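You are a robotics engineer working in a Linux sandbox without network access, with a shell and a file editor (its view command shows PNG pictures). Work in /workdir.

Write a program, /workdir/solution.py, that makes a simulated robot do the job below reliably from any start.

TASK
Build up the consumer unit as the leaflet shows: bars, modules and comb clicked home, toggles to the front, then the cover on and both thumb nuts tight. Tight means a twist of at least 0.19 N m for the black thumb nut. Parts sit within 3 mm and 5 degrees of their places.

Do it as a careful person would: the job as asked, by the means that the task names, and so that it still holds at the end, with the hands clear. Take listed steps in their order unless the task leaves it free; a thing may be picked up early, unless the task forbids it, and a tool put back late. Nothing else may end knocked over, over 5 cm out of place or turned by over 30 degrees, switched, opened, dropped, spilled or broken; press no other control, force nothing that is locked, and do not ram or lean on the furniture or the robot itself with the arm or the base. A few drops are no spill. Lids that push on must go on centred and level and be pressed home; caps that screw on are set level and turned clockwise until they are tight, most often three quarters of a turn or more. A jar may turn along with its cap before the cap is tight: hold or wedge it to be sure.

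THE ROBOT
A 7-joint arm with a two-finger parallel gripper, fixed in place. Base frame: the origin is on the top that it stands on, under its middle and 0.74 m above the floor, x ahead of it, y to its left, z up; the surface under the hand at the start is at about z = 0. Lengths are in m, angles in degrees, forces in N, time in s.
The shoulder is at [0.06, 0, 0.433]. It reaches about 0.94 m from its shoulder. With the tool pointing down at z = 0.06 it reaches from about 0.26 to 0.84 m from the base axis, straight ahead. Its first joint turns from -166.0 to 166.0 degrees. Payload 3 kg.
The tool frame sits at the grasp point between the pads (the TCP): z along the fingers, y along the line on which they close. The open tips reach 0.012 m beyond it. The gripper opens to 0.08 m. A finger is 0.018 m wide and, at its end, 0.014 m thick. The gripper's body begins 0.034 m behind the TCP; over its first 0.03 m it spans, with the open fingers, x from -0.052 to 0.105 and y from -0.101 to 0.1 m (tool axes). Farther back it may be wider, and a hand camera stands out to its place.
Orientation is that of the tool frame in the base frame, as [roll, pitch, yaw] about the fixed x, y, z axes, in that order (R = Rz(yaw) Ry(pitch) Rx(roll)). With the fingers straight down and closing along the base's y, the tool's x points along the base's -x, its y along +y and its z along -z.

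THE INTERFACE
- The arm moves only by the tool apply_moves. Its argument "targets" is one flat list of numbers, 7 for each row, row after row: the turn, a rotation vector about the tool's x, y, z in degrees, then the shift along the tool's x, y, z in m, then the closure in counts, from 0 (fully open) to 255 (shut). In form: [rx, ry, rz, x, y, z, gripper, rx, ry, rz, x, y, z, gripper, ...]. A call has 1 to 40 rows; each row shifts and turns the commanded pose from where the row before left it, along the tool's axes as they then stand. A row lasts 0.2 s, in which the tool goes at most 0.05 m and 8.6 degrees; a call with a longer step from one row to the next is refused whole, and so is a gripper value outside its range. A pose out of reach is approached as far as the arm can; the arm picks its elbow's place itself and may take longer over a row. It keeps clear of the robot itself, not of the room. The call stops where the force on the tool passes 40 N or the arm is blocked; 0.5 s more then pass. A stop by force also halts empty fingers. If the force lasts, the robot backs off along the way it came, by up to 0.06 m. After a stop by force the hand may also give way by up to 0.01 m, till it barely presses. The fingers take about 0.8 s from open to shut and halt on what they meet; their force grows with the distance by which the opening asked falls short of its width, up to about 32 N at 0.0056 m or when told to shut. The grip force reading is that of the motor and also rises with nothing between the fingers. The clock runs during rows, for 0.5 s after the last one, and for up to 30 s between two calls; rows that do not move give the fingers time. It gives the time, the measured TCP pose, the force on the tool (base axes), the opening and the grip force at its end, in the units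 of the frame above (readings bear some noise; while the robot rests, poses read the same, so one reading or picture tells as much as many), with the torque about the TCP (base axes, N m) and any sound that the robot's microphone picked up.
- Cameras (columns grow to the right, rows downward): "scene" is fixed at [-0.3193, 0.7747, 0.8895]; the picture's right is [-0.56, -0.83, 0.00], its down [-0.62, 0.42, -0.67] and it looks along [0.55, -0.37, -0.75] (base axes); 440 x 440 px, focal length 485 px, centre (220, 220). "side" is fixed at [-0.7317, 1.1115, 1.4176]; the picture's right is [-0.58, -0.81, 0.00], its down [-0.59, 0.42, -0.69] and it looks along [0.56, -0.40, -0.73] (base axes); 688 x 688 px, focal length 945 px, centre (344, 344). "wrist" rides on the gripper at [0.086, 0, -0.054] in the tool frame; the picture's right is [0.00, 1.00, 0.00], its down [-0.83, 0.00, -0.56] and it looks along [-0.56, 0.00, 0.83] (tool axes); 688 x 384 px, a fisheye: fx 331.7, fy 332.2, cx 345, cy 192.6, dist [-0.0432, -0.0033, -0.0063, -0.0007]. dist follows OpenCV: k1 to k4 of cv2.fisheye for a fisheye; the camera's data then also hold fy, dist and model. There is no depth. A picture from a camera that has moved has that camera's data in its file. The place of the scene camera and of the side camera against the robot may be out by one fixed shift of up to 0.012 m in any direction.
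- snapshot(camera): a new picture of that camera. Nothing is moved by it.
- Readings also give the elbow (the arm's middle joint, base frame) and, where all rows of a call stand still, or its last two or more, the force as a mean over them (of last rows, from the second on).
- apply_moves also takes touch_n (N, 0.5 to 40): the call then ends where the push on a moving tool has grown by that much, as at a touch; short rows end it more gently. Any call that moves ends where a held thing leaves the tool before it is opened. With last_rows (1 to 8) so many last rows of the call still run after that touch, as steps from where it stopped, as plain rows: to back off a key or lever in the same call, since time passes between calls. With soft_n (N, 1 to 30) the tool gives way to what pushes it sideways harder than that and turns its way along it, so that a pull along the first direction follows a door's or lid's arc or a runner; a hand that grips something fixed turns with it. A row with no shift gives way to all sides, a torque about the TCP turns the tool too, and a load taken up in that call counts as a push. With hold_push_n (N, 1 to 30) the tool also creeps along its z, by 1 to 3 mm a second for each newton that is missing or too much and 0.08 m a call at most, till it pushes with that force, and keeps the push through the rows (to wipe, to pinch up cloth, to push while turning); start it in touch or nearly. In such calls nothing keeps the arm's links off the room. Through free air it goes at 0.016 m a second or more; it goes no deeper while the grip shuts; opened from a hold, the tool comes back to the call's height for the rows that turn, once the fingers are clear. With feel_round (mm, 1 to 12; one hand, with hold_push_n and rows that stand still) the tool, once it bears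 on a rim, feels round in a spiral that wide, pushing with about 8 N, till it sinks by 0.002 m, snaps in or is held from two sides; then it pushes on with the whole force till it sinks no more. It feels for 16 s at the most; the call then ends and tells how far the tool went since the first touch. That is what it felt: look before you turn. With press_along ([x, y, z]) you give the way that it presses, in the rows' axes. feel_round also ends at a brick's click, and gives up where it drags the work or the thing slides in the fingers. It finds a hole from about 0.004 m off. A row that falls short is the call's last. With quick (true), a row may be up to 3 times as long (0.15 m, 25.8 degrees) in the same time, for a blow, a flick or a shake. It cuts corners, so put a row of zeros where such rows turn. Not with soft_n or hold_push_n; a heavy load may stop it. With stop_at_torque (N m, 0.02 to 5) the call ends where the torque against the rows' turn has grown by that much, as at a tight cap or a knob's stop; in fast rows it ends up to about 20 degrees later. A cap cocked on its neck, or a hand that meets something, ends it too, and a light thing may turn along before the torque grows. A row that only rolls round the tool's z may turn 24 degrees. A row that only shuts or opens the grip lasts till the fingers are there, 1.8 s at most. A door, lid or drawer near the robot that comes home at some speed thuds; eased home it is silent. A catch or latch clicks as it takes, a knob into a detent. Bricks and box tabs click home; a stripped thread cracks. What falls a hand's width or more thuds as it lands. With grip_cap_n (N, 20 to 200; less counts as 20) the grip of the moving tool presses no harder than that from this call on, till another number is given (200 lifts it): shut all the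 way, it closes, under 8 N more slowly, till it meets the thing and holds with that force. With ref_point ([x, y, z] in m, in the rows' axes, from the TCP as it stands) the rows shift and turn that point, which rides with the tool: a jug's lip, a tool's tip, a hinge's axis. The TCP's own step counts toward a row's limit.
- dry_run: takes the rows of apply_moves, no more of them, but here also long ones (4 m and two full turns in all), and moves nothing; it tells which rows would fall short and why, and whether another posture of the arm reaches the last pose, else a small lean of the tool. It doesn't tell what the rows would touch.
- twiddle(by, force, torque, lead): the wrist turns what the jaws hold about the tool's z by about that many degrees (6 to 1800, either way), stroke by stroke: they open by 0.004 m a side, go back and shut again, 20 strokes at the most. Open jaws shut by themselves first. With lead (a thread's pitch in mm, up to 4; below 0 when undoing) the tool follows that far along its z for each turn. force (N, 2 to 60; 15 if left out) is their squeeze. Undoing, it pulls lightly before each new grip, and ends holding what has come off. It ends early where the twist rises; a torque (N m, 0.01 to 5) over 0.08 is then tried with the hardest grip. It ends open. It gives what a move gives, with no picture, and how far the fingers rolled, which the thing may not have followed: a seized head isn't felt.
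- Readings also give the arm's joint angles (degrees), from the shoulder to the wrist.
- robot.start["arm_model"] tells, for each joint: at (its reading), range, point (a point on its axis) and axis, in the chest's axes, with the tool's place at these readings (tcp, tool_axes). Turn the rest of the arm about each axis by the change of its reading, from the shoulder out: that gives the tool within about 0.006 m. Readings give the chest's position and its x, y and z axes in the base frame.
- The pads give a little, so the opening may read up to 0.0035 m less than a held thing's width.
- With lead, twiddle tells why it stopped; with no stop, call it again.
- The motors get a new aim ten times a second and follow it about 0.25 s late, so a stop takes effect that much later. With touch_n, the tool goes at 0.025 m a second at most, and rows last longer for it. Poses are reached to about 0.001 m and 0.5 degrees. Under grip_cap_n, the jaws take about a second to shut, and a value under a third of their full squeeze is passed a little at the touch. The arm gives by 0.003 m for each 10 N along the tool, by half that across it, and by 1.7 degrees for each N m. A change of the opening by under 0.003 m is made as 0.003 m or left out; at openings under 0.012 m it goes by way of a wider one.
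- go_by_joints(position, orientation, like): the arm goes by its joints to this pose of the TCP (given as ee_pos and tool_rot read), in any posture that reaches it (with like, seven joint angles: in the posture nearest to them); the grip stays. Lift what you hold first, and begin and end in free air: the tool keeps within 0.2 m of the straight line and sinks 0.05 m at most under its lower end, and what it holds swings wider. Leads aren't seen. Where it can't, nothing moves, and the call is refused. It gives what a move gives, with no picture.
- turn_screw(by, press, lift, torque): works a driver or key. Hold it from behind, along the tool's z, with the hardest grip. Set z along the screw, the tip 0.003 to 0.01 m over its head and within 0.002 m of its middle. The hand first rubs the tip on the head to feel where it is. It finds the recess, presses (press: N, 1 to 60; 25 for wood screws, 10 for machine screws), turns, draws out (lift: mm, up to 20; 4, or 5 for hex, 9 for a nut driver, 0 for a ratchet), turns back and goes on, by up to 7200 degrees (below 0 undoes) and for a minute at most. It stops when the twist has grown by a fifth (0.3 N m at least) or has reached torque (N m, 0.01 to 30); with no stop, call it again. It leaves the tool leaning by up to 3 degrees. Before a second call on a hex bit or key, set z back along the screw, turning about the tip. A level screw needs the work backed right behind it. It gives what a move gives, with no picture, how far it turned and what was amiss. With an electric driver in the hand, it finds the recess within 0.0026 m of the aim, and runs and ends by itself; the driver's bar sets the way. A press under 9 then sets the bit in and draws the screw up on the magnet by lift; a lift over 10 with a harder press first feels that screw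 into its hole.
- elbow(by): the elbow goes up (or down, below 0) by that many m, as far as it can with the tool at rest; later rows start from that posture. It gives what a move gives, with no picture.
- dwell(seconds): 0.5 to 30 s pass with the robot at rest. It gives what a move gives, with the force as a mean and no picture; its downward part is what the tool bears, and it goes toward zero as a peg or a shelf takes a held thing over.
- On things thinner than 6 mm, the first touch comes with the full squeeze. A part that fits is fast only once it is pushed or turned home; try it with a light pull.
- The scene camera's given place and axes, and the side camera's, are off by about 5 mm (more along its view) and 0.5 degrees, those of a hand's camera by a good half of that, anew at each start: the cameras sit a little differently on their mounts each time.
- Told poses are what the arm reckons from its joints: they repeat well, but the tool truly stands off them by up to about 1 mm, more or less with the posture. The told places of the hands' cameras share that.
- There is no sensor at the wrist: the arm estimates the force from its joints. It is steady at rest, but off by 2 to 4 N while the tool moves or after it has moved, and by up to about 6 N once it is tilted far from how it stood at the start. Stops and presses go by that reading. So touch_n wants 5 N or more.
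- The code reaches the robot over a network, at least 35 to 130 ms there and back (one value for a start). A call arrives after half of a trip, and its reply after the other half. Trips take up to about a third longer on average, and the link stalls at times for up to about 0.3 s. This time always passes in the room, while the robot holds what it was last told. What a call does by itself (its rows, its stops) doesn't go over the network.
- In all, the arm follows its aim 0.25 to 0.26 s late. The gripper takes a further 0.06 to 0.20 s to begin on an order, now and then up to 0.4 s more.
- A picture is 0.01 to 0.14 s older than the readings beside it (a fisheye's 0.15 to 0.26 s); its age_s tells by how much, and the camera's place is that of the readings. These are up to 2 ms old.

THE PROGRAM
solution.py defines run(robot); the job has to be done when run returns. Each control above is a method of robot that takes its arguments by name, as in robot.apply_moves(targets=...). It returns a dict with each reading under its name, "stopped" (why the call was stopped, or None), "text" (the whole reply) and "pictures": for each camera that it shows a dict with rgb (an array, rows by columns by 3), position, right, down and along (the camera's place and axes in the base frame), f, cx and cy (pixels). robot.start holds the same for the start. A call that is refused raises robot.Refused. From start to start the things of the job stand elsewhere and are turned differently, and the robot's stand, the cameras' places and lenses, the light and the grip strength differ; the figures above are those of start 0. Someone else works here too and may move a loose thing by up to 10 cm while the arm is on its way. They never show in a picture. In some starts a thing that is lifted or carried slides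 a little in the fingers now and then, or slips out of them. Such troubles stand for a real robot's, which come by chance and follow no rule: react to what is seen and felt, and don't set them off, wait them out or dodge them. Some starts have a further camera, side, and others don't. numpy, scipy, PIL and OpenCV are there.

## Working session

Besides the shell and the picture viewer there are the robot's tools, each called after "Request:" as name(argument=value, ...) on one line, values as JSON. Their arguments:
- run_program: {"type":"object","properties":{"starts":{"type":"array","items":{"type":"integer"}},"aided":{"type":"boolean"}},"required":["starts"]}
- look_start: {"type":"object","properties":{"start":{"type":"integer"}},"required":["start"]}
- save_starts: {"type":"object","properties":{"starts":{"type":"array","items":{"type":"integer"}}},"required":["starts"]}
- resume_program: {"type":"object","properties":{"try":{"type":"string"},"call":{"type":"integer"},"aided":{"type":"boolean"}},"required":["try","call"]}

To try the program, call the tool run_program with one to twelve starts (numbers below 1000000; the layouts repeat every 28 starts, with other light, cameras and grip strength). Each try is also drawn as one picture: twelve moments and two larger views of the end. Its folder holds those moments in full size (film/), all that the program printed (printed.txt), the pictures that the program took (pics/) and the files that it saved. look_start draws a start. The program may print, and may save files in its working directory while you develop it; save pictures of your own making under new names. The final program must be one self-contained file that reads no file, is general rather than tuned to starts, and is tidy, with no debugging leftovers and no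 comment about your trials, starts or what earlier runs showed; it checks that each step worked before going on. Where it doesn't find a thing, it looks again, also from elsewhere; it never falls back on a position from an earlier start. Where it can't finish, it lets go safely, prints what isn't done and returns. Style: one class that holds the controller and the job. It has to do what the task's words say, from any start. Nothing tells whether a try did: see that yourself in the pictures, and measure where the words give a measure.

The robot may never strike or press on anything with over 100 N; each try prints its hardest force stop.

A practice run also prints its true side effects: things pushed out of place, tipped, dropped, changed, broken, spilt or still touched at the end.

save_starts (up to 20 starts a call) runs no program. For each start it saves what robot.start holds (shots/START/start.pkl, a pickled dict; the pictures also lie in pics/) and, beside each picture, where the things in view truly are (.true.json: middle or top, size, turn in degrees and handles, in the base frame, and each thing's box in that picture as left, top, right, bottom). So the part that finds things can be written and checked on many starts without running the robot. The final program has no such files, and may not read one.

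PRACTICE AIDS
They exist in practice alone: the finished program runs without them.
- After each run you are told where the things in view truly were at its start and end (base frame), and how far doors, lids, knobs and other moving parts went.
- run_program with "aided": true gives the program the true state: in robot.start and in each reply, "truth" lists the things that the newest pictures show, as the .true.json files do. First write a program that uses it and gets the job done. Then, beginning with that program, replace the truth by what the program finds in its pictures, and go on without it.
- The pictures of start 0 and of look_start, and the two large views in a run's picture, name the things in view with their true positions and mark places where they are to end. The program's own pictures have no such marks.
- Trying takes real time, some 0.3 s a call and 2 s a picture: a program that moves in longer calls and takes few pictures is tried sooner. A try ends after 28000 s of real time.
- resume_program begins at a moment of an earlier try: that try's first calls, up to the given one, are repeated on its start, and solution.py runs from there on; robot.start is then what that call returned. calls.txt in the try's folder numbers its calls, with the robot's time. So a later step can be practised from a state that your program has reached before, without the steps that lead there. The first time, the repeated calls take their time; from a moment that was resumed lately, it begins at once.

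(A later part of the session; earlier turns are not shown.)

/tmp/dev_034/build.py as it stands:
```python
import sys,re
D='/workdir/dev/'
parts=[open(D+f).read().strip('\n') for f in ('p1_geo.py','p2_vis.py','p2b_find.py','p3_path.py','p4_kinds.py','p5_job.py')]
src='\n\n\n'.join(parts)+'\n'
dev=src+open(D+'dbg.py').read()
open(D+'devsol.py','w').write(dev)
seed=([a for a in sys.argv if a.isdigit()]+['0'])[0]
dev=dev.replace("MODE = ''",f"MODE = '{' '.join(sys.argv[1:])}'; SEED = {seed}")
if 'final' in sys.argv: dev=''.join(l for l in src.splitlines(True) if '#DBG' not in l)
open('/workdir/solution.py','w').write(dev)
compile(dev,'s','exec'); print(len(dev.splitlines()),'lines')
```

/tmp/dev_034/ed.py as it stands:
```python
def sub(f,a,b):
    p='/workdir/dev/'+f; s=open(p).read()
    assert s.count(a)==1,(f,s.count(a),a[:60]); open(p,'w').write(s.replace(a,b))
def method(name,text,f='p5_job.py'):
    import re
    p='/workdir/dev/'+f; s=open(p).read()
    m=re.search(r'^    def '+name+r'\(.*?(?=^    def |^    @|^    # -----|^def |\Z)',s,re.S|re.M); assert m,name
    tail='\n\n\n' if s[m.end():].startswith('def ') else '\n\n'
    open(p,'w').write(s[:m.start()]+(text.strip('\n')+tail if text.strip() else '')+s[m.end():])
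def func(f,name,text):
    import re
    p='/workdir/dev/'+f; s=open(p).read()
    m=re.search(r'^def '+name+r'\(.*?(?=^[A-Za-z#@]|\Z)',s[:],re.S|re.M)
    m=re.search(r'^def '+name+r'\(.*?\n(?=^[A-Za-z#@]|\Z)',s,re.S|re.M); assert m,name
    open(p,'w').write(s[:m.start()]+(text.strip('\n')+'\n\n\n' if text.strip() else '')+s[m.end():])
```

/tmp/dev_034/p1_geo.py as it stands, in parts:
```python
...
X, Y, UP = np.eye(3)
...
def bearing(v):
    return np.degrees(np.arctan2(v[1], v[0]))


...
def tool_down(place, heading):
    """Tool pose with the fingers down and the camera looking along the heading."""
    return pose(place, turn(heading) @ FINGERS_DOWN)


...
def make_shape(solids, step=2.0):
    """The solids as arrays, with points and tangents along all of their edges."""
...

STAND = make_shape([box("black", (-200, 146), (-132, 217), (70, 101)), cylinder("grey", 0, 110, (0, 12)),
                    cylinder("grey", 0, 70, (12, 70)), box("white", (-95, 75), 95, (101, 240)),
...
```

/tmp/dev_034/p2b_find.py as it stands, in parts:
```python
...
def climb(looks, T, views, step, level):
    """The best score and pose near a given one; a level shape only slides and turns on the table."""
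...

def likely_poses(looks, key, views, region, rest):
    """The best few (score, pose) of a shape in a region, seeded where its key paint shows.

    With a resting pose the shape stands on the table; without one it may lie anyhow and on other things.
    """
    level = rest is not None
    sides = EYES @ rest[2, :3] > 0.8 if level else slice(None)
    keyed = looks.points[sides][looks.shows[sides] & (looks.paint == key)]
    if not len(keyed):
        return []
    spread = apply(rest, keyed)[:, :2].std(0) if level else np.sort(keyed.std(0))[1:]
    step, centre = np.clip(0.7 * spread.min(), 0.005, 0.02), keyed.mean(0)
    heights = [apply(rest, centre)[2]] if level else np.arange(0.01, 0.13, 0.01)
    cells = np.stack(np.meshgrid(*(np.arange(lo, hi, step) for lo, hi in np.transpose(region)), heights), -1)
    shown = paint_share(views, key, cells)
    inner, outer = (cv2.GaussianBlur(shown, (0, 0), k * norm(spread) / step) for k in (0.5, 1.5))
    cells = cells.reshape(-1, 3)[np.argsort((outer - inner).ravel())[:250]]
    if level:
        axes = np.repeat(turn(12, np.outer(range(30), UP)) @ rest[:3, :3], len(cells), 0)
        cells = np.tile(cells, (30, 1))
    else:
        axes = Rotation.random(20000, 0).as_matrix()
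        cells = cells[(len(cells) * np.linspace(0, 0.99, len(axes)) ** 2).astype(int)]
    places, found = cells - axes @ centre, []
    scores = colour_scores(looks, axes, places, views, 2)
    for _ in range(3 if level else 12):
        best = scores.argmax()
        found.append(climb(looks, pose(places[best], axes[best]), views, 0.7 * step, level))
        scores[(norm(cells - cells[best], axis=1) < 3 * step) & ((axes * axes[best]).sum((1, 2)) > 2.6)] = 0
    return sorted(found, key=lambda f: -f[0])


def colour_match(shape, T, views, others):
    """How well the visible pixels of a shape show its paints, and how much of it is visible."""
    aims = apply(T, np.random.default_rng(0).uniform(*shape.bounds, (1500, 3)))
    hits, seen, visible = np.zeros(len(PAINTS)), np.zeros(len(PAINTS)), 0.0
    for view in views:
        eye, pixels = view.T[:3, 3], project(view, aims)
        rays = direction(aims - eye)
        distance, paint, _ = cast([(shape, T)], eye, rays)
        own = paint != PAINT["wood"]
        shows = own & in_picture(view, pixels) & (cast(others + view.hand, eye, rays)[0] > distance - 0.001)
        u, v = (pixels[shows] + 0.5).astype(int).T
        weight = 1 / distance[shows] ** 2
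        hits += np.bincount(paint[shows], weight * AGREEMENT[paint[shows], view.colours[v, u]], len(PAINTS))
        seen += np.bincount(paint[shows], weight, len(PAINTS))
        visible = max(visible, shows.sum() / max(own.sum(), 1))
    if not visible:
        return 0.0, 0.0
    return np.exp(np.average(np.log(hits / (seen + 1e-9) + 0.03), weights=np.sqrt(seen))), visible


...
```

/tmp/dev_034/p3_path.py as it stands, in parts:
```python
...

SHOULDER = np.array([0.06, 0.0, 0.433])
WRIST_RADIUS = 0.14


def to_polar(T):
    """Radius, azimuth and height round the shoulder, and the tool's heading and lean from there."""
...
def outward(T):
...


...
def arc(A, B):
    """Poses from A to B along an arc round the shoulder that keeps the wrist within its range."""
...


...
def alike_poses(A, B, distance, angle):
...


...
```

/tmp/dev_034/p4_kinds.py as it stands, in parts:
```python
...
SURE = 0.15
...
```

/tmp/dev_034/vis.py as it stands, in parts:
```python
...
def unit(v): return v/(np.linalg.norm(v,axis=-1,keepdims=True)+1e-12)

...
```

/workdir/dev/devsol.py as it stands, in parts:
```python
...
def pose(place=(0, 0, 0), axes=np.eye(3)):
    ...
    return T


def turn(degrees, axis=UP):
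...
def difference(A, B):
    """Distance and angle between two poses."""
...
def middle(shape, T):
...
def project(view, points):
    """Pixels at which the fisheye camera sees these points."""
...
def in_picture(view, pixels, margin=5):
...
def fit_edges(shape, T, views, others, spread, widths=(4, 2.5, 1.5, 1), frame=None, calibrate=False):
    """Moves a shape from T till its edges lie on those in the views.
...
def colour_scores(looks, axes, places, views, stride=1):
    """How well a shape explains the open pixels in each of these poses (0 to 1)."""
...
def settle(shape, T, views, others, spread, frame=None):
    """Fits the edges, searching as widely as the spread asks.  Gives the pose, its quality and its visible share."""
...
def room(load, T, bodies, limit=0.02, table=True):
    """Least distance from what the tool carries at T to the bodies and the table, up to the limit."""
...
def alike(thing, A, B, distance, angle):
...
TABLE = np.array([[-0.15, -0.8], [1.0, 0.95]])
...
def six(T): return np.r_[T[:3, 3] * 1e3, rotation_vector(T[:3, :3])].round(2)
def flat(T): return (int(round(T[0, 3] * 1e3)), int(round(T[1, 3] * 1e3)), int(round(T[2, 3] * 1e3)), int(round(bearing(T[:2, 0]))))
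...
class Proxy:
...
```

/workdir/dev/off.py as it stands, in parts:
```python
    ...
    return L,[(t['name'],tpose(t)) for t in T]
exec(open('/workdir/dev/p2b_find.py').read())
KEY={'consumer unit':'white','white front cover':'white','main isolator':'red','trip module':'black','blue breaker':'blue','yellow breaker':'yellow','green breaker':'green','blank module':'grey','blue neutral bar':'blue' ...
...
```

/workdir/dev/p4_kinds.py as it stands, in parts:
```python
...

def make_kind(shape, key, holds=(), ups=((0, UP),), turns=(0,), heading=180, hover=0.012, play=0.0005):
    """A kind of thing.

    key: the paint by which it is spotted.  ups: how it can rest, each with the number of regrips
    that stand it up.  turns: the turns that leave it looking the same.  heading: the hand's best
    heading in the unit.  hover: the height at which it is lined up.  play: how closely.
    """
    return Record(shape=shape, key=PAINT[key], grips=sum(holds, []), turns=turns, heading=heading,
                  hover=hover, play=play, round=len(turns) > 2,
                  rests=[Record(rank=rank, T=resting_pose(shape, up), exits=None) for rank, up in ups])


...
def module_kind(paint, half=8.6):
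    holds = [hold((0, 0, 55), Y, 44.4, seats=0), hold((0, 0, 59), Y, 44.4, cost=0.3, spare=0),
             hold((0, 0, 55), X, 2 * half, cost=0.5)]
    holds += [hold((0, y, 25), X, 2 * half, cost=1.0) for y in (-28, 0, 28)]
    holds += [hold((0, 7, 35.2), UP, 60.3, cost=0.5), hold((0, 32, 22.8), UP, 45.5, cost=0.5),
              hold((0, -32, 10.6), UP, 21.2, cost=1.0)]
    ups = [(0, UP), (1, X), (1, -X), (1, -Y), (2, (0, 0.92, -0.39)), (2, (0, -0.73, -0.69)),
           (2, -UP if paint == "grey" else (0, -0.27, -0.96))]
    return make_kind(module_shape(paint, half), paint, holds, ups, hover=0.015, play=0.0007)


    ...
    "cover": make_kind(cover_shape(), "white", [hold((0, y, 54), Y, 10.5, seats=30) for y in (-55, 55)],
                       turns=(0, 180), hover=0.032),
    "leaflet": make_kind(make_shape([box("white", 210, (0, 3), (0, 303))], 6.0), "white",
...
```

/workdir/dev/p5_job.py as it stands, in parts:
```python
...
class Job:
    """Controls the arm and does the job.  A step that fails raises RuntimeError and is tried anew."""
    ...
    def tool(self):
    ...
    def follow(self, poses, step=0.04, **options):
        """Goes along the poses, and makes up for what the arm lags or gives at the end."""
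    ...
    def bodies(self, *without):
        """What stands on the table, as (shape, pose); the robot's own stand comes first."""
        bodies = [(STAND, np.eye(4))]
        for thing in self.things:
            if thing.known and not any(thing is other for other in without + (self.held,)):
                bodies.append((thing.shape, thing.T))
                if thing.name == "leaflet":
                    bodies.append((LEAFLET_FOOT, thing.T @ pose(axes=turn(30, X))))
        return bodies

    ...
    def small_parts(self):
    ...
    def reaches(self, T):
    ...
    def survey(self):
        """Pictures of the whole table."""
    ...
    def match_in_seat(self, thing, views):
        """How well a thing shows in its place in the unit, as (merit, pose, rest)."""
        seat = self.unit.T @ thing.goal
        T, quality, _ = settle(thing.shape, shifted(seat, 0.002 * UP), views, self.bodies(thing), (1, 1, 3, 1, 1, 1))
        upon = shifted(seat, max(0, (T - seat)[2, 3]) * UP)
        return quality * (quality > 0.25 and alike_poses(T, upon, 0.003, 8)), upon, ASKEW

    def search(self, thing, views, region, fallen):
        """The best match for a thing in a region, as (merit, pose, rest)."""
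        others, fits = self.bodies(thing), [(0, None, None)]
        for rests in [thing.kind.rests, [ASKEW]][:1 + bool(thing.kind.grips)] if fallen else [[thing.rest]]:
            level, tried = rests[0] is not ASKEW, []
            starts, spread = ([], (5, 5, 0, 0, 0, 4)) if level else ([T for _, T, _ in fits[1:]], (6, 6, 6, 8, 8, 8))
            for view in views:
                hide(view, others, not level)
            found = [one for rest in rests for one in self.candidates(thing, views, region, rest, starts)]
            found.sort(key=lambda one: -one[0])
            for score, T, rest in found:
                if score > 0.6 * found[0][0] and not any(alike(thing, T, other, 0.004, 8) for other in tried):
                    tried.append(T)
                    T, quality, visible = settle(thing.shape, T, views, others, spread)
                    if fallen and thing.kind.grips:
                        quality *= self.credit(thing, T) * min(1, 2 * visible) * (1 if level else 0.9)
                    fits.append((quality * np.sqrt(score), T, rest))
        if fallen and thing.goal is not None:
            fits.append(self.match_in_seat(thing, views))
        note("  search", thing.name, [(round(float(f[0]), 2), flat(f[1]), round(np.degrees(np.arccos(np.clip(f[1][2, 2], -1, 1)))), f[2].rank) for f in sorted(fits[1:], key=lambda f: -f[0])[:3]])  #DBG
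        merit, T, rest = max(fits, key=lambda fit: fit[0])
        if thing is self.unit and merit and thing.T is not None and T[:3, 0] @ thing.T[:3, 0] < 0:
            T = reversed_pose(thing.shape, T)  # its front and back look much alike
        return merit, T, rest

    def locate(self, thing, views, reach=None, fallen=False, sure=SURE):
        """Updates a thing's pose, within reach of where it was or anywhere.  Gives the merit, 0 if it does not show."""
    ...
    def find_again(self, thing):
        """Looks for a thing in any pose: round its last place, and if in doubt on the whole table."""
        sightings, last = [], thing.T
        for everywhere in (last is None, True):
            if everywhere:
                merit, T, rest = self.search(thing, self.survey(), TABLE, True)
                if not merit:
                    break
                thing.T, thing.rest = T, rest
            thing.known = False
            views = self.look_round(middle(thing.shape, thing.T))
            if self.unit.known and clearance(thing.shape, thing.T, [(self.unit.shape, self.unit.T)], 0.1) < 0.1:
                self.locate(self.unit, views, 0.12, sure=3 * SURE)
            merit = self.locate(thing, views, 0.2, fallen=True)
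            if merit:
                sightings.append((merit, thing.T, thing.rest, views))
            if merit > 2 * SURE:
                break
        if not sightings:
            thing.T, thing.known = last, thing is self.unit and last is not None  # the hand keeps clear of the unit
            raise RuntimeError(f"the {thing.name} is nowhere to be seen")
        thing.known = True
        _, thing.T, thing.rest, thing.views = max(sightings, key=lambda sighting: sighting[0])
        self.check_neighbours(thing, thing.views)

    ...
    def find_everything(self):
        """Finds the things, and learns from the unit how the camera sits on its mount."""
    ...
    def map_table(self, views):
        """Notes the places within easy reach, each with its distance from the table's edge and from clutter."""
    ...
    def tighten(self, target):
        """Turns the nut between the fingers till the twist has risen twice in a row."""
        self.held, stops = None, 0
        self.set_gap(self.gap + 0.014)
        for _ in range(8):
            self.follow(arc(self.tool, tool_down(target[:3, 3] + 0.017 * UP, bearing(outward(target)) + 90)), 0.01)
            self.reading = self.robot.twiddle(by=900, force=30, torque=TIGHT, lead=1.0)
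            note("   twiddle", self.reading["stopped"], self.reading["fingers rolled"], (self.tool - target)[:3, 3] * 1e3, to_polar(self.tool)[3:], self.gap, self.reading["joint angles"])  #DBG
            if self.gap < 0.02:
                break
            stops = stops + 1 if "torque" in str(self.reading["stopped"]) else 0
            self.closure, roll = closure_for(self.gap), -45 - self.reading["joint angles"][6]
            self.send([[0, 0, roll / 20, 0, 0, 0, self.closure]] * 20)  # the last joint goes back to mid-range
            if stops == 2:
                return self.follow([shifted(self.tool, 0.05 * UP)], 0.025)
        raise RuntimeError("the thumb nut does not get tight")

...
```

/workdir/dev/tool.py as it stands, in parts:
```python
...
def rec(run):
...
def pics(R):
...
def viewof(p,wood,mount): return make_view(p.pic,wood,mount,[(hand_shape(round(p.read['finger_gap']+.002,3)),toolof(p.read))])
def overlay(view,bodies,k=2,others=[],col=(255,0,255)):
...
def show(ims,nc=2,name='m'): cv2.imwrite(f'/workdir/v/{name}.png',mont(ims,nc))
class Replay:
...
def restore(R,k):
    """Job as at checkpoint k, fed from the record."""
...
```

```bash
cd /workdir && cp -r dev /tmp/dev_037 && cat > /tmp/e.py <<'EOF'
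exec(open('dev/ed.py').read())
sub('p5_job.py','''        for _ in range(8):
            self.follow(arc(self.tool, tool_down(target[:3, 3] + 0.017 * UP, bearing(outward(target)) + 90)), 0.01)
''','''        for height in [0.0215, 0.02] + [0.0185] * 6:  # the fingertips sink with the nut and must stay off the cover
            self.follow(arc(self.tool, tool_down(target[:3, 3] + height * UP, bearing(outward(target)) + 90)), 0.01)
''')
# reach limit
sub('p2b_find.py','''    cells = cells.reshape(-1, 3)[np.argsort((outer - inner).ravel())[:250]]
''','''    cells = cells.reshape(-1, 3)[np.argsort((outer - inner).ravel())]
    cells = cells[norm((cells - SHOULDER)[:, :2], axis=1) < FARTHEST][:250]
    if not len(cells):
        return []
''')
sub('p3_path.py','''SHOULDER = np.array([0.06, 0.0, 0.433])
WRIST_RADIUS = 0.14


''','')
sub('p1_geo.py','''STAND = make_shape(''','''SHOULDER = np.array([0.06, 0.0, 0.433])
WRIST_RADIUS = 0.14
FARTHEST = 0.92
STAND = make_shape(''')
sub('p4_kinds.py','''def make_kind(shape, key, holds=(), ups=((0, UP),), turns=(0,), heading=180, hover=0.012, play=0.0005):''',
'''def make_kind(shape, key, holds=(), ups=((0, UP),), turns=(0,), heading=180, hover=0.012, play=0.0005, certain=0.3):''')
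sub('p4_kinds.py','''play: how closely.
''','''play: how closely.
    certain: a merit of a sighting that no look-alike reaches.
''')
sub('p4_kinds.py','hover=hover, play=play, round','hover=hover, play=play, certain=certain, round')
sub('p4_kinds.py','''hover=0.015, play=0.0007)''','''hover=0.015, play=0.0007,
                     certain=0.6 if paint == "grey" else 0.42)''')
sub('p4_kinds.py','''turns=(0, 180), hover=0.032)''','''turns=(0, 180), hover=0.032, certain=0.45)''')
sub('p5_job.py','''(quality > 0.25 and alike_poses(T, upon''','''(quality > thing.kind.certain and alike_poses(T, upon''')
sub('p5_job.py','''                sightings.append((merit, thing.T, thing.rest, views))
            if merit > 2 * SURE:''','''                sightings.append((merit * (0.85 if everywhere else 1), thing.T, thing.rest, views))
            if merit > thing.kind.certain:''')
EOF
python3 /tmp/e.py && python3 dev/build.py && head -8 dev/p3_path.py && cat dev/refind.py
```

```text
1890 lines
# ---------------------------------------------------------------- paths

def to_polar(T):
    """Radius, azimuth and height round the shoulder, and the tool's heading and lean from there."""
    offset = T[:2, 3] - SHOULDER[:2]
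    axes = turn(-bearing(offset)) @ T[:3, :3] @ FINGERS_DOWN
    lean = direction(np.cross(UP, axes[:, 2])) * np.degrees(np.arccos(np.clip(axes[2, 2], -1, 1)))
    heading = (bearing(turn(-1, lean) @ axes[:, 0]) + 135) % 360 - 135
# offline: redo the three-view searches of a recording.  args: RUN:lastpic:name ...
exec(open('/workdir/dev/tool.py').read())
last=None
for a in sys.argv[1:]:
    run,p,name=a.split(':'); p=int(p)
    if run!=last: R=rec(run); P=pics(R); last=run
    k=max(i for i,s in enumerate(R['states']) if s['call']<P[p].call); job=restore(R,k)
    views=[viewof(q,job.wood,job.mount) for q in P[p-2:p+1]]
    th=sorted([t for t in job.things if t.name.startswith(name)],key=lambda t:t.known)[0]
    print(a,flat(th.T),end=' '); t0=time.time(); job.locate(th,views,0.2,fallen=True)
```

```bash
cd /workdir && cat > /tmp/e.py <<'EOF'
exec(open('dev/ed.py').read())
method('credit','''
    def credit(self, thing, T, others):
        """How credible a fallen thing's pose is (0 to 1): not its twin's, not afloat, nor sunk into anything heavy."""
        if any(shape is thing.shape and norm(middle(shape, T) - middle(shape, U)) < 0.014 for shape, U in others):
            return 0
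        alone = [(thing.shape, np.eye(4))]
        afloat = max(0, room(alone, T, others))
        sunk = min(0, room(alone, T, self.bodies(thing, *self.small_parts())))
        return 1 / (1 + (afloat / 0.008) ** 2 + (sunk / 0.003) ** 2)
''')
sub('p5_job.py','''    def search(self, thing, views, region, fallen):
        """The best match for a thing in a region, as (merit, pose, rest)."""
        others, fits = self.bodies(thing), [(0, None, None)]''','''    def search(self, thing, views, region, fallen, besides=()):
        """The best match for a thing in a region, besides some poses, as (merit, pose, rest)."""
        others, fits = self.bodies(thing) + [(thing.shape, T) for T in besides], [(0, None, None)]''')
sub('p5_job.py','self.credit(thing, T) *','self.credit(thing, T, others) *')
sub('p5_job.py','''self.search(thing, self.survey(), TABLE, True)''','''self.search(thing, self.survey(), TABLE, True, [T for _, T, _, _ in sightings])''')
sub('p5_job.py','(0.85 if everywhere','(0.9 if everywhere')
EOF
python3 /tmp/e.py && python3 dev/build.py && cat > /tmp/a.py <<'EOF'
exec(open('dev/tool.py').read())
import sys
for run in sys.argv[1:]:
    R=rec(run); job=Job(Proxy(Replay(R)))
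    _n=note; note=lambda *a: None
    try: job.find_everything()
    except KeyboardInterrupt: print('diverged')
    st=R['states'][0]['things']
    print(run,[(t.name,flat(t.T),flat(s[1])) for t,s in zip(job.things,st) if t.T is None or not alike(t,t.T,s[1],.003,3)])
EOF
python3 /tmp/a.py 037_start69 037_start74 & python3 /tmp/a.py 037_start66 034_start56; wait
```

```text
1889 lines
037_start69 [('blank module', (366, 713, 0, -79), (657, 866, 0, -162))]
037_start74 [('blank module', (789, 109, 0, -178), (656, 870, 0, 19))]
037_start66 []
034_start56 []
```

```bash
cd /workdir && cat > /tmp/a.py <<'EOF'
exec(open('dev/tool.py').read())
R=rec('037_start74'); P=pics(R); job=restore(R,0)
th=[t for t in job.things if t.name=='blank module'][0]
V=[viewof(p,job.wood,job.mount) for p in P[:17]]
th.T=None; th.known=False
job.locate(th,V); F=th.T
th.T=pose([.445,.726,0],turn(-112)); job.locate(th,V,0.03)
looks=job.looks[th.name,len(th.shape.paint)]
for T in (F,th.T): print(colour_scores(looks,T[None,:3,:3],T[None,:3,3],V), settle(th.shape,T,V,job.bodies(th),(5,5,0,0,0,4))[1:])
ims=[]
for i,v in enumerate(V[:12]):
    if in_picture(v,project(v,middle(th.shape,F))) : 
        print(i); ims.append(overlay(v,[(th.shape,th.T),(th.shape,F)],k=1))
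show(ims[:6])
EOF
python3 /tmp/a.py
```

```text
  search blank module [(0.26, (789, 109, 0, -178), 0, 0), (0.25, (789, 113, 0, 3), 0, 0), (0.24, (787, 108, 0, 6), 0, 0)]
  search blank module [(0.4, (445, 727, 0, -113), 0, 0), (0.26, (449, 737, 0, -86), 0, 0), (0.24, (426, 722, 0, -29), 0, 0)]
[0.63] (np.float64(0.32027529568713076), np.float64(1.0))
[0.41] (np.float64(0.6030678459016484), np.float64(0.9944881889763779))
0
1
2
3
6
7
8
9
```

View /workdir/v/m.png

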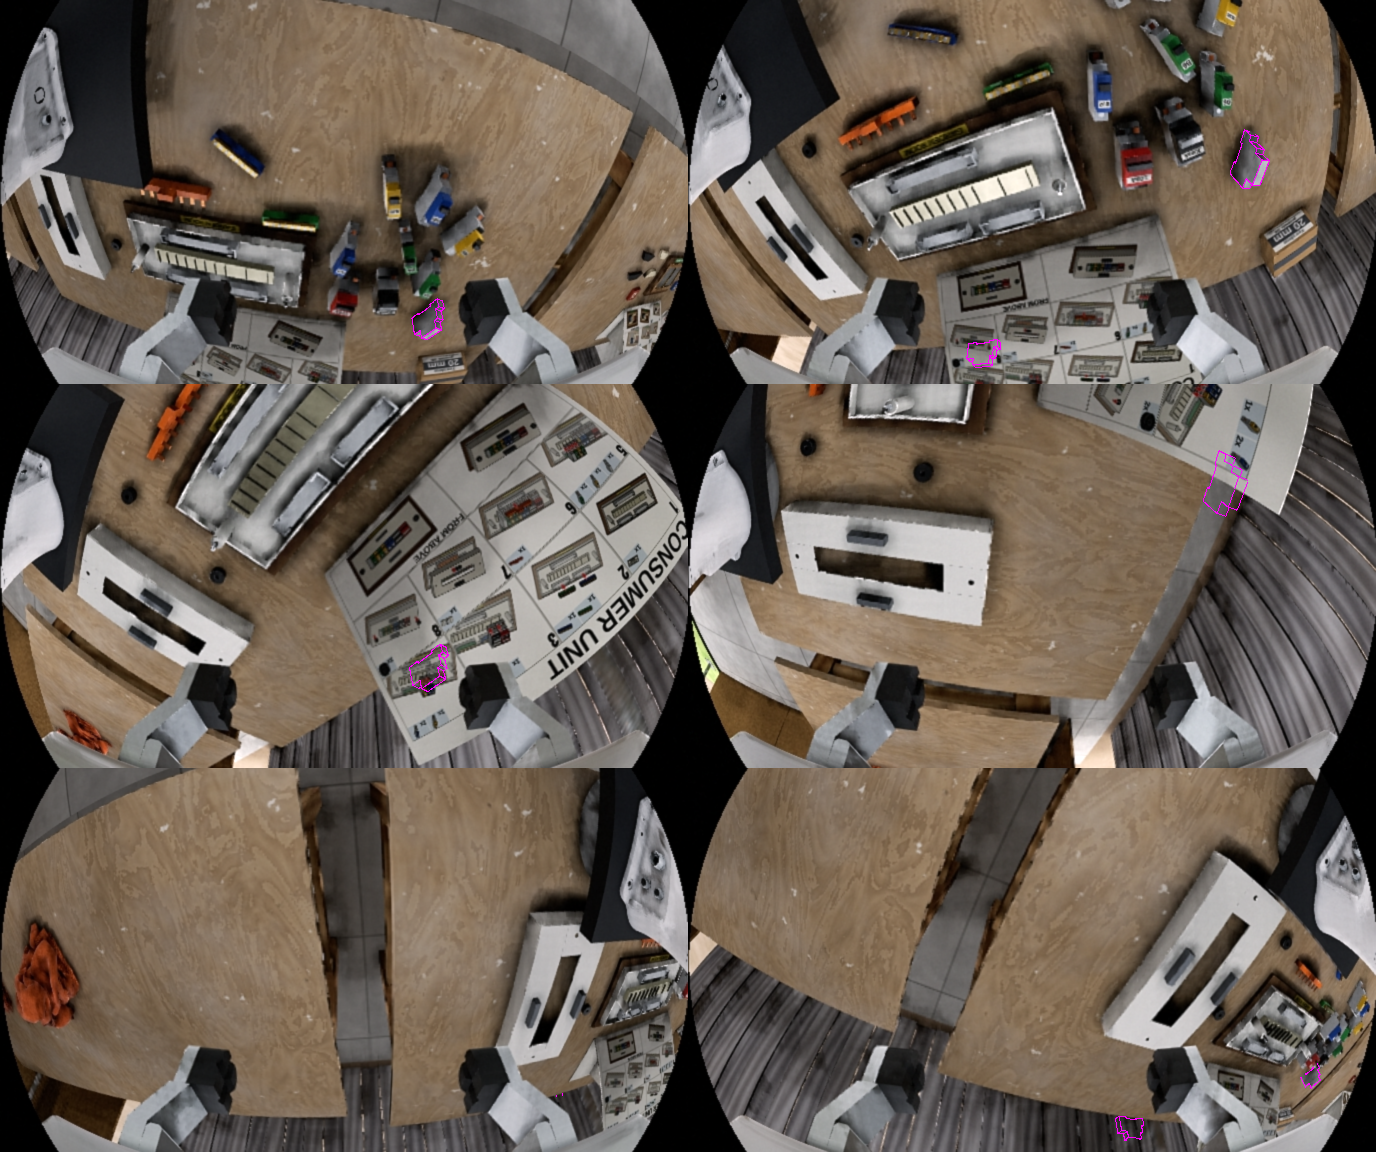

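```bash
cd /workdir && cat > /tmp/e.py <<'EOF'
exec(open('dev/ed.py').read())
sub('p2b_find.py','''    for _ in range(3 if level else 12):
        best = scores.argmax()
        found.append(climb(looks, pose(places[best], axes[best]), views, 0.7 * step, level))
        scores[(norm(cells - cells[best], axis=1) < 3 * step) & ((axes * axes[best]).sum((1, 2)) > 2.6)] = 0
''','''    for elsewhere in [False] * (2 if level else 11) + [True] * 5:
        best = scores.argmax()
        if scores[best]:
            found.append(climb(looks, pose(places[best], axes[best]), views, 0.7 * step, level))
        distance, parallel = norm(cells - cells[best], axis=1), (axes * axes[best]).sum((1, 2)) > 2.6
        scores[distance < 6 * step if elsewhere else (distance < 3 * step) & parallel] = 0
''')
sub('p5_job.py','if score > 0.6 * found[0][0] and','if score > 0.5 * found[0][0] and')
sub('p5_job.py','''        for thing in self.things:
            if thing.kind.grips:
                self.locate(thing, views + close)
        self.map_table(views)
''','''        for thing in [thing for thing in self.things
                      if thing.kind.grips and self.locate(thing, views + close) < 0.75 * thing.kind.certain]:
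            with suppress(RuntimeError):
                self.find_again(thing)
        self.map_table(views)
''')
EOF
python3 /tmp/e.py && python3 dev/build.py && cat > /tmp/a.py <<'EOF'
exec(open('dev/tool.py').read())
import sys
for run in sys.argv[1:]:
    R=rec(run); job=Job(Proxy(Replay(R))); again=[]; job.find_again=lambda t: again.append(t.name)
    L=[]; note=lambda *a: L.append(a); t0=time.process_time()
    try: job.find_everything()
    except KeyboardInterrupt: print('diverged'); continue
    st=R['states'][0]['things']
    print(run,round(time.process_time()-t0),[(t.name,flat(t.T),flat(s[1])) for t,s in zip(job.things,st) if t.T is None or not any(alike(t,t.T,s[1],.003,3) for s in st)],again,[a[2] for a in L if a[0]=='  search' and 'blank' in a[1]],'min',min((a[2][0][0],a[1]) for a in L if a[0]=='  search'),flush=True)
EOF
python3 /tmp/a.py 037_start69 037_start74 037_start70 037_start72 034_start57 034_start58 034_start59 034_start60 & python3 /tmp/a.py 037_start66 034_start56 034_start61 035_start62 035_start63 035_start64 035_start65 035_start68; wait
```

```text
1892 lines
037_start69 59 [('blank module', (367, 713, 0, -79), (657, 866, 0, -162))] [] [[(0.46, (367, 713, 0, -79), 0, 0), (0.38, (366, 713, 0, 102), 0, 0), (0.23, (789, 101, 0, 179), 0, 0)]] min (0.38, 'neutral bar')
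037_start66 59 [] [] [[(0.66, (750, 433, 0, -111), 0, 0), (0.59, (750, 433, 0, 69), 0, 0), (0.41, (732, 437, 0, 89), 0, 0)]] min (0.33, 'green breaker')
034_start56 55 [] [] [[(0.64, (348, 751, 0, -59), 0, 0), (0.54, (348, 750, 0, 123), 0, 0), (0.54, (348, 750, 0, 122), 0, 0)]] min (0.33, 'yellow breaker')
037_start74 57 [('trip module', (361, 606, 0, -84), (448, 736, 0, -112)), ('blank module', (445, 726, 0, -112), (656, 870, 0, 19))] [] [[(0.67, (445, 726, 0, -112), 0, 0), (0.59, (445, 726, 0, 68), 0, 0), (0.58, (445, 726, 0, 69), 0, 0)]] min (0.34, 'yellow breaker')
034_start61 53 [] [] [[(0.62, (495, 726, 0, -93), 0, 0), (0.56, (495, 726, 0, 88), 0, 0), (0.44, (475, 713, 0, 152), 0, 0)]] min (0.38, 'yellow breaker')
037_start70 54 [] [] [[(0.67, (749, 282, 0, -130), 0, 0), (0.6, (750, 282, 0, 50), 0, 0), (0.58, (750, 282, 0, 49), 0, 0)]] min (0.42, 'yellow breaker')
035_start62 56 [] ['yellow breaker'] [[(0.61, (478, 750, 0, -59), 0, 0), (0.58, (478, 749, 0, 121), 0, 0), (0.25, (465, 748, 0, 168), 0, 0)]] min (0.27, 'yellow breaker')
037_start72 56 [] ['yellow breaker'] [[(0.66, (390, 751, 0, -112), 0, 0), (0.57, (390, 751, 0, 67), 0, 0), (0.57, (390, 751, 0, 69), 0, 0)]] min (0.24, 'yellow breaker')
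034_start57 53 [] [] [[(0.52, (852, 147, 0, -130), 0, 0), (0.52, (852, 147, 0, -131), 0, 0), (0.48, (853, 146, 0, 50), 0, 0)]] min (0.32, 'yellow breaker')
diverged 34 elbow snapshot
diverged
035_start64 55 [] [] [[(0.7, (727, 333, 0, -115), 0, 0), (0.62, (728, 333, 0, 66), 0, 0), (0.23, (688, -420, 0, 132), 0, 0)]] min (0.41, 'leaflet')
034_start58 58 [] [] [[(0.58, (842, 172, 0, -140), 0, 0), (0.51, (842, 172, 0, 39), 0, 0), (0.28, (837, 180, 0, 65), 0, 0)]] min (0.36, 'yellow breaker')
035_start65 54 [] [] [[(0.62, (816, 245, 0, 65), 0, 0), (0.62, (816, 245, 0, -115), 0, 0), (0.62, (816, 245, 0, 66), 0, 0)]] min (0.41, 'yellow breaker')
034_start59 56 [] [] [[(0.57, (854, 180, 0, -169), 0, 0), (0.48, (854, 180, 0, 13), 0, 0), (0.48, (854, 179, 0, 10), 0, 0)]] min (0.32, 'yellow breaker')
035_start68 55 [] [] [[(0.62, (676, 341, 0, -150), 0, 0), (0.54, (676, 341, 0, 31), 0, 0), (0.25, (664, 313, 0, -79), 0, 0)]] min (0.35, 'yellow breaker')
034_start60 52 [] ['yellow breaker'] [[(0.69, (342, 685, 0, -75), 0, 0), (0.61, (343, 685, 0, 105), 0, 0), (0.52, (342, 686, 0, 110), 0, 0)]] min (0.29, 'yellow breaker')
```

```bash
cd /workdir && cat > /tmp/b.py <<'EOF'
exec(open('dev/tool.py').read())
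import sys
for run in sys.argv[1:]:
    R=rec(run); job=Job(Proxy(Replay(R))); again=[]; job.find_again=lambda t: again.append(t.name)
    try: job.find_everything()
    except KeyboardInterrupt: print('diverged'); continue
EOF
(python3 /tmp/b.py 035_start63 | grep -v "\[pic" > /tmp/o1) & python3 /tmp/b.py 037_start74 | grep -E "trip|blank|main"; wait; cat /tmp/o1; grep -v "\[pic" runs/035_start63/notes.txt | head -6;  python3 - <<'EOF'
import glob,re,ast
for kind in ('blank','trip','main','yellow','blue br','green br'):
  out=[]
  for f in sorted(glob.glob('/workdir/runs/03[01457]*/notes.txt')):
    L=open(f).read().splitlines(); L=[l for l in L if '[pic' not in l]
    for i,l in enumerate(L):
        if 'search '+kind in l and 'plan' in L[i-1]:
            a=ast.literal_eval(l[l.index('['):].strip())
            if not a or a[0][3]!=0: continue
            fl=[b for b in a[1:] if abs((b[1][3]-a[0][1][3])%360-180)<15]
            out.append(round(a[0][0]/fl[0][0],2) if fl else 9)
  print(kind,sorted(out)[:24])
EOF
```

```text
  search main isolator [(0.55, (376, 529, 0, -99), 0, 0), (0.5, (376, 529, 0, -99), 0, 0), (0.31, (376, 529, 0, 81), 0, 0)]
  search trip module [(0.55, (361, 606, 0, -84), 0, 0), (0.28, (448, 736, 0, -112), 0, 0), (0.25, (449, 736, 0, 69), 0, 0)]
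  search blank module [(0.67, (445, 726, 0, -112), 0, 0), (0.59, (445, 726, 0, 68), 0, 0), (0.58, (445, 726, 0, 69), 0, 0)]
  search unit [(0.38, (341, 286, 0, 86), 0, 0), (0.37, (326, 288, 0, -93), 0, 0), (0.25, (330, 251, 0, -90), 0, 0)]
  search cover [(0.41, (382, -63, 0, -180), 0, 0), (0.24, (288, 41, 0, -89), 0, 0), (0.24, (-173, -218, 0, -90), 0, 0)]
  search leaflet [(0.43, (499, 398, 2, -92), 30, 0), (0.26, (510, 500, 2, -97), 30, 0), (0.26, (498, 340, 2, -91), 30, 0)]
diverged 34 elbow snapshot
diverged
  search unit [(0.38, (326, 289, 0, -93), 0, 0), (0.38, (341, 286, 0, 86), 0, 0)]
  search cover [(0.41, (382, -63, 0, -180), 0, 0), (0.24, (288, 41, 0, -89), 0, 0)]
  search leaflet [(0.43, (499, 399, 2, -92), 30, 0), (0.31, (797, 214, 2, 86), 30, 0), (0.26, (498, 341, 2, -91), 30, 0)]
mount [ 4.88  6.57 -2.74 -0.02 -0.13  0.05] unit (333, 290, 0, -94) 0.77 5
  search leaflet [(0.66, (505, 405, 2, -94), 30, 0), (0.66, (505, 405, 2, -94), 30, 0), (0.4, (797, 209, 2, 86), 30, 0)]
  search cover [(0.8, (379, -56, 0, -180), 0, 0)]
blank [1.11, 1.12, 1.15, 1.15, 1.16, 1.16, 1.16, 1.16, 1.16, 1.16, 1.16, 1.17, 1.17, 1.17, 1.17, 1.17, 1.17, 1.17, 1.18, 1.18, 1.18, 1.18, 1.18, 1.18]
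trip [1.35, 1.37, 1.41, 1.41, 1.41, 1.43, 1.44, 1.45, 1.46, 1.47, 1.47, 1.48, 1.49, 1.49, 1.49, 1.5, 1.5, 1.51, 1.52, 1.52, 1.52, 1.52, 1.52, 1.52]
main [1.2, 1.76, 1.77, 1.94, 1.97, 2.03, 2.03, 2.03, 2.03, 2.06, 2.07, 2.09, 2.1, 2.17, 2.18, 2.19, 2.19, 2.22, 2.23, 2.23, 2.24, 2.26, 2.27, 2.28]
yellow [1.71, 1.71, 1.72, 1.74, 1.74, 1.76, 1.77, 1.77, 1.78, 1.79, 1.79, 1.79, 1.8, 1.8, 1.81, 1.81, 1.82, 1.82, 1.83, 1.84, 1.85, 1.86, 1.86, 1.87]
blue br [1.54, 1.64, 1.65, 1.65, 1.66, 1.66, 1.68, 1.68, 1.69, 1.69, 1.69, 1.71, 1.71, 1.72, 1.72, 1.72, 1.74, 1.74, 1.74, 1.78, 1.78, 1.78, 1.78, 1.78]
green br [1.51, 1.56, 1.59, 1.6, 1.67, 1.67, 1.67, 1.68, 1.68, 1.68, 1.68, 1.69, 1.69, 1.69, 1.7, 1.71, 1.71, 1.72, 1.72, 1.72, 1.72, 1.73, 1.73, 1.74]
```

```bash
cd /workdir && cat > /tmp/b.py <<'EOF'
src=open('dev/tool.py').read()
exec(src)
import sys,inspect
s=open('dev/p2b_find.py').read(); s=s[s.index('def likely_poses'):s.index('def colour_match')]
s=s.replace("< FARTHEST][:250]","< FARTHEST]; CELLS.append((cells,step)); return []")
exec(s); note=lambda *a:None
for run in sys.argv[1:]:
    R=rec(run); P=pics(R); job=restore(R,0); V=[viewof(p,job.wood,job.mount) for p in P if p.call<R['states'][0]['call']]
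    if run=='037_start69': job.things[11].T=pose([.366,.714,0],turn(-78))
    if run=='037_start74': job.things[11].T=pose([.445,.726,0],turn(-112)); job.things[10].T=pose([.361,.606,0],turn(-84))
    for t in job.things[3:]: t.known=False
    out=[]
    for t in job.things[3:]:
        CELLS=[]; T=t.T; t.T=None; job.search(t,V,TABLE,False); t.T=T; t.known=True
        c,step=CELLS[0]; out.append((t.name[:2],int(np.flatnonzero(norm(c[:,:2]-T[:2,3],axis=1)<1.3*step)[0])))
    print(run,' '.join(f'{a}:{b}' for a,b in out),flush=True)
EOF
python3 /tmp/b.py 037_start69 037_start74 037_start70 037_start72 034_start57 034_start58 034_start59 034_start60 $(ls runs | grep ^030) & python3 /tmp/b.py 037_start66 034_start56 034_start61 035_start62 035_start63 035_start64 035_start65 035_start68 $(ls runs | grep ^031); wait
```

```text
037_start66 ma:15 bl:7 bl:10 ye:10 ye:3 gr:18 gr:2 tr:8 bl:0 ne:22 ea:11 co:0 th:0 th:0
037_start69 ma:8 bl:4 bl:3 ye:25 ye:5 gr:38 gr:11 tr:13 bl:14 ne:51 ea:10 co:5 th:0 th:0
034_start56 ma:8 bl:9 bl:2 ye:13 ye:24 gr:14 gr:4 tr:2 bl:2 ne:23 ea:9 co:1 th:1 th:0
037_start74 ma:9 bl:0 bl:9 ye:30 ye:12 gr:34 gr:7 tr:0 bl:0 ne:16 ea:30 co:0 th:0 th:0
034_start61 ma:6 bl:4 bl:0 ye:16 ye:14 gr:16 gr:12 tr:3 bl:0 ne:11 ea:11 co:0 th:6 th:0
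037_start70 ma:16 bl:3 bl:1 ye:23 ye:8 gr:14 gr:9 tr:14 bl:2 ne:9 ea:11 co:0 th:1 th:0
035_start62 ma:7 bl:11 bl:3 ye:3 ye:7 gr:16 gr:9 tr:0 bl:2 ne:37 ea:12 co:0 th:2 th:0
037_start72 ma:12 bl:6 bl:2 ye:6 ye:11 gr:15 gr:8 tr:3 bl:1 ne:9 ea:15 co:0 th:0 th:0
035_start63 ma:16 bl:2 bl:7 ye:21 ye:10 gr:8 gr:12 tr:0 bl:0 ne:31 ea:25 co:0 th:0 th:0
034_start57 ma:10 bl:4 bl:4 ye:6 ye:6 gr:12 gr:3 tr:0 bl:4 ne:14 ea:12 co:0 th:0 th:0
035_start64 ma:15 bl:10 bl:5 ye:4 ye:5 gr:36 gr:14 tr:15 bl:0 ne:19 ea:16 co:0 th:3 th:0
034_start58 ma:16 bl:4 bl:2 ye:5 ye:6 gr:7 gr:1 tr:5 bl:1 ne:19 ea:9 co:0 th:0 th:0
035_start65 ma:12 bl:14 bl:0 ye:7 ye:11 gr:25 gr:6 tr:5 bl:1 ne:30 ea:15 co:0 th:0 th:0
034_start59 ma:21 bl:0 bl:1 ye:14 ye:5 gr:11 gr:6 tr:18 bl:0 ne:14 ea:24 co:0 th:1 th:0
035_start68 ma:14 bl:11 bl:4 ye:5 ye:3 gr:2 gr:1 tr:2 bl:0 ne:17 ea:7 co:0 th:0 th:0
034_start60 ma:12 bl:3 bl:0 ye:9 ye:3 gr:3 gr:2 tr:2 bl:2 ne:6 ea:6 co:1 th:1 th:0
031_start11 ma:6 bl:2 bl:3 ye:19 ye:6 gr:16 gr:10 tr:4 bl:0 ne:12 ea:21 co:0 th:2 th:0
030_start17 ma:13 bl:1 bl:0 ye:22 ye:5 gr:39 gr:6 tr:5 bl:1 ne:11 ea:9 co:0 th:1 th:0
031_start20 ma:15 bl:15 bl:5 ye:9 ye:17 gr:13 gr:17 tr:12 bl:0 ne:30 ea:17 co:0 th:2 th:0
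030_start21 ma:8 bl:2 bl:9 ye:5 ye:11 gr:11 gr:1 tr:20 bl:2 ne:21 ea:15 co:1 th:0 th:0
031_start25 ma:8 bl:1 bl:7 ye:5 ye:23 gr:21 gr:8 tr:21 bl:0 ne:21 ea:22 co:1 th:1 th:0
030_start22 ma:8 bl:12 bl:2 ye:20 ye:7 gr:22 gr:13 tr:3 bl:2 ne:17 ea:11 co:0 th:1 th:0
031_start26 ma:7 bl:4 bl:3 ye:3 ye:5 gr:18 gr:13 tr:16 bl:2 ne:15 ea:2 co:3 th:2 th:0
030_start23 ma:10 bl:4 bl:1 ye:2 ye:2 gr:26 gr:11 tr:0 bl:0 ne:14 ea:24 co:2 th:2 th:0
031_start27 ma:10 bl:0 bl:13 ye:15 ye:7 gr:9 gr:2 tr:0 bl:0 ne:28 ea:14 co:0 th:2 th:0
030_start24 ma:7 bl:2 bl:2 ye:10 ye:7 gr:40 gr:13 tr:5 bl:2 ne:14 ea:15 co:2 th:4 th:0
031_start43 ma:12 bl:6 bl:8 ye:19 ye:6 gr:13 gr:10 tr:0 bl:5 ne:14 ea:14 co:0 th:2 th:0
```

```bash
cd /workdir && cat > /tmp/b.py <<'EOF'
exec(open('dev/tool.py').read())
import sys
for run in sys.argv[1:]:
    R=rec(run); P=[p for p in pics(R) if p.call<R['states'][0]['call']]; job=restore(R,0); U=job.unit.T; out=[]
    for t in job.things[3:]: t.known=False
    for dx,dy,a in [(12,0,0),(-12,0,0),(0,12,0),(0,-12,0),(9,9,2),(-9,-9,-2),(9,-9,-2),(-9,9,2)]:
        close=[viewof(p,job.wood,np.eye(4)) for p in P[12:]]
        T,s=fit_edges(job.unit.shape,U@pose([dx/1e3,dy/1e3,0],turn(a)),close,job.bodies(job.unit),(10,10,0,0,0,3),(7,5,3,2,1.5,1,.8),calibrate=True)
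        out.append(f"{difference(T,U)[0]*1e3:.1f}/{s:.2f}")
    print(run,six(job.mount),len(close),*out,flush=True)
EOF
python3 /tmp/b.py 035_start63 037_start69 037_start74 & python3 /tmp/b.py 037_start66 034_start56 034_start61; wait; grep -h "^mount" runs/03[4-7]*/notes.txt
```

```text
035_start63 [ 4.88  6.57 -2.74 -0.02 -0.13  0.05] 5 0.0/0.77 0.0/0.77 0.0/0.77 0.0/0.77 0.0/0.77 0.0/0.77 0.0/0.77 0.0/0.77
037_start66 [ 2.85 -0.16 -4.28 -0.17  0.22 -0.07] 5 0.0/0.69 0.0/0.69 0.0/0.69 0.0/0.69 0.0/0.69 0.0/0.69 0.0/0.69 0.0/0.69
037_start69 [ 1.67  1.79 -4.15  0.06 -0.1  -0.23] 5 0.0/0.71 0.0/0.71 0.0/0.71 0.0/0.71 0.0/0.71 0.0/0.71 0.0/0.71 0.0/0.71
034_start56 [ 1.95  2.28 -4.18 -0.07  0.11  0.03] 5 0.0/0.78 0.0/0.78 0.0/0.78 0.0/0.78 0.0/0.78 0.0/0.78 0.0/0.78 0.0/0.78
034_start61 [ 1.41  4.   -2.48  0.05 -0.09 -0.25] 5 0.0/0.74 0.0/0.74 0.0/0.74 0.0/0.74 0.0/0.74 0.0/0.74 0.0/0.74 0.0/0.74
037_start74 [-0.34  0.72 -3.92 -0.03  0.3  -0.19] 5 0.0/0.76 0.0/0.76 0.0/0.76 0.0/0.76 0.0/0.76 0.0/0.76 0.0/0.76 0.0/0.76
mount [ 1.95  2.28 -4.18 -0.07  0.11  0.03] unit (335, 300, 0, -94) 0.78 5
mount [ 0.15 -1.33 -3.9   0.12  0.04  0.1 ] unit (457, -36, 0, -130) 0.67 5
mount [ 0.38 -0.73  3.23 -0.13 -0.    0.1 ] unit (452, -45, 0, -142) 0.71 5
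mount [ 0.13  0.26 -1.31 -0.07 -0.06  0.34] unit (439, -23, 0, -132) 0.69 5
mount [ 1.28  1.81  3.71  0.12 -0.17 -0.15] unit (367, 284, 0, -89) 0.71 5
mount [ 1.41  4.   -2.48  0.05 -0.09 -0.25] unit (360, 296, 0, -90) 0.74 5
mount [ 1.13  0.35 -3.52 -0.14 -0.01  0.04] unit (344, 306, 0, -92) 0.67 5
mount [ 4.88  6.57 -2.74 -0.02 -0.13  0.05] unit (333, 290, 0, -94) 0.77 5
mount [ 0.94  3.49 -1.25 -0.06  0.39 -0.06] unit (472, -38, 0, -133) 0.75 5
mount [ 1.29  0.93 -3.78 -0.18 -0.07 -0.15] unit (455, -29, 0, -134) 0.75 5
mount [ 2.75 -0.15 -4.23 -0.2   0.26 -0.02] unit (458, 90, 0, -135) 0.69 5
mount [ 2.6   1.34 -0.61 -0.42 -0.02  0.04] unit (466, -59, 0, -134) 0.6 5
mount [ 2.46  3.79  2.79 -0.16  0.03 -0.04] unit (457, 91, 0, -135) 0.75 5
mount [ 2.26  2.39 -4.1  -0.07  0.03  0.06] unit (335, 300, 0, -95) 0.79 5
mount [ 2.85 -0.16 -4.28 -0.17  0.22 -0.07] unit (458, 90, 0, -135) 0.69 5
mount [ 1.67  1.79 -4.15  0.06 -0.1  -0.23] unit (340, 303, 0, -87) 0.71 5
mount [-0.9   1.49 -0.94 -0.34 -0.14  0.03] unit (452, -41, 0, -135) 0.71 5
mount [ 2.88  1.1  -2.74 -0.11  0.03  0.05] unit (340, 290, 0, -85) 0.73 5
mount [-0.34  0.72 -3.92 -0.03  0.3  -0.19] unit (358, 277, 0, -90) 0.76 5
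```

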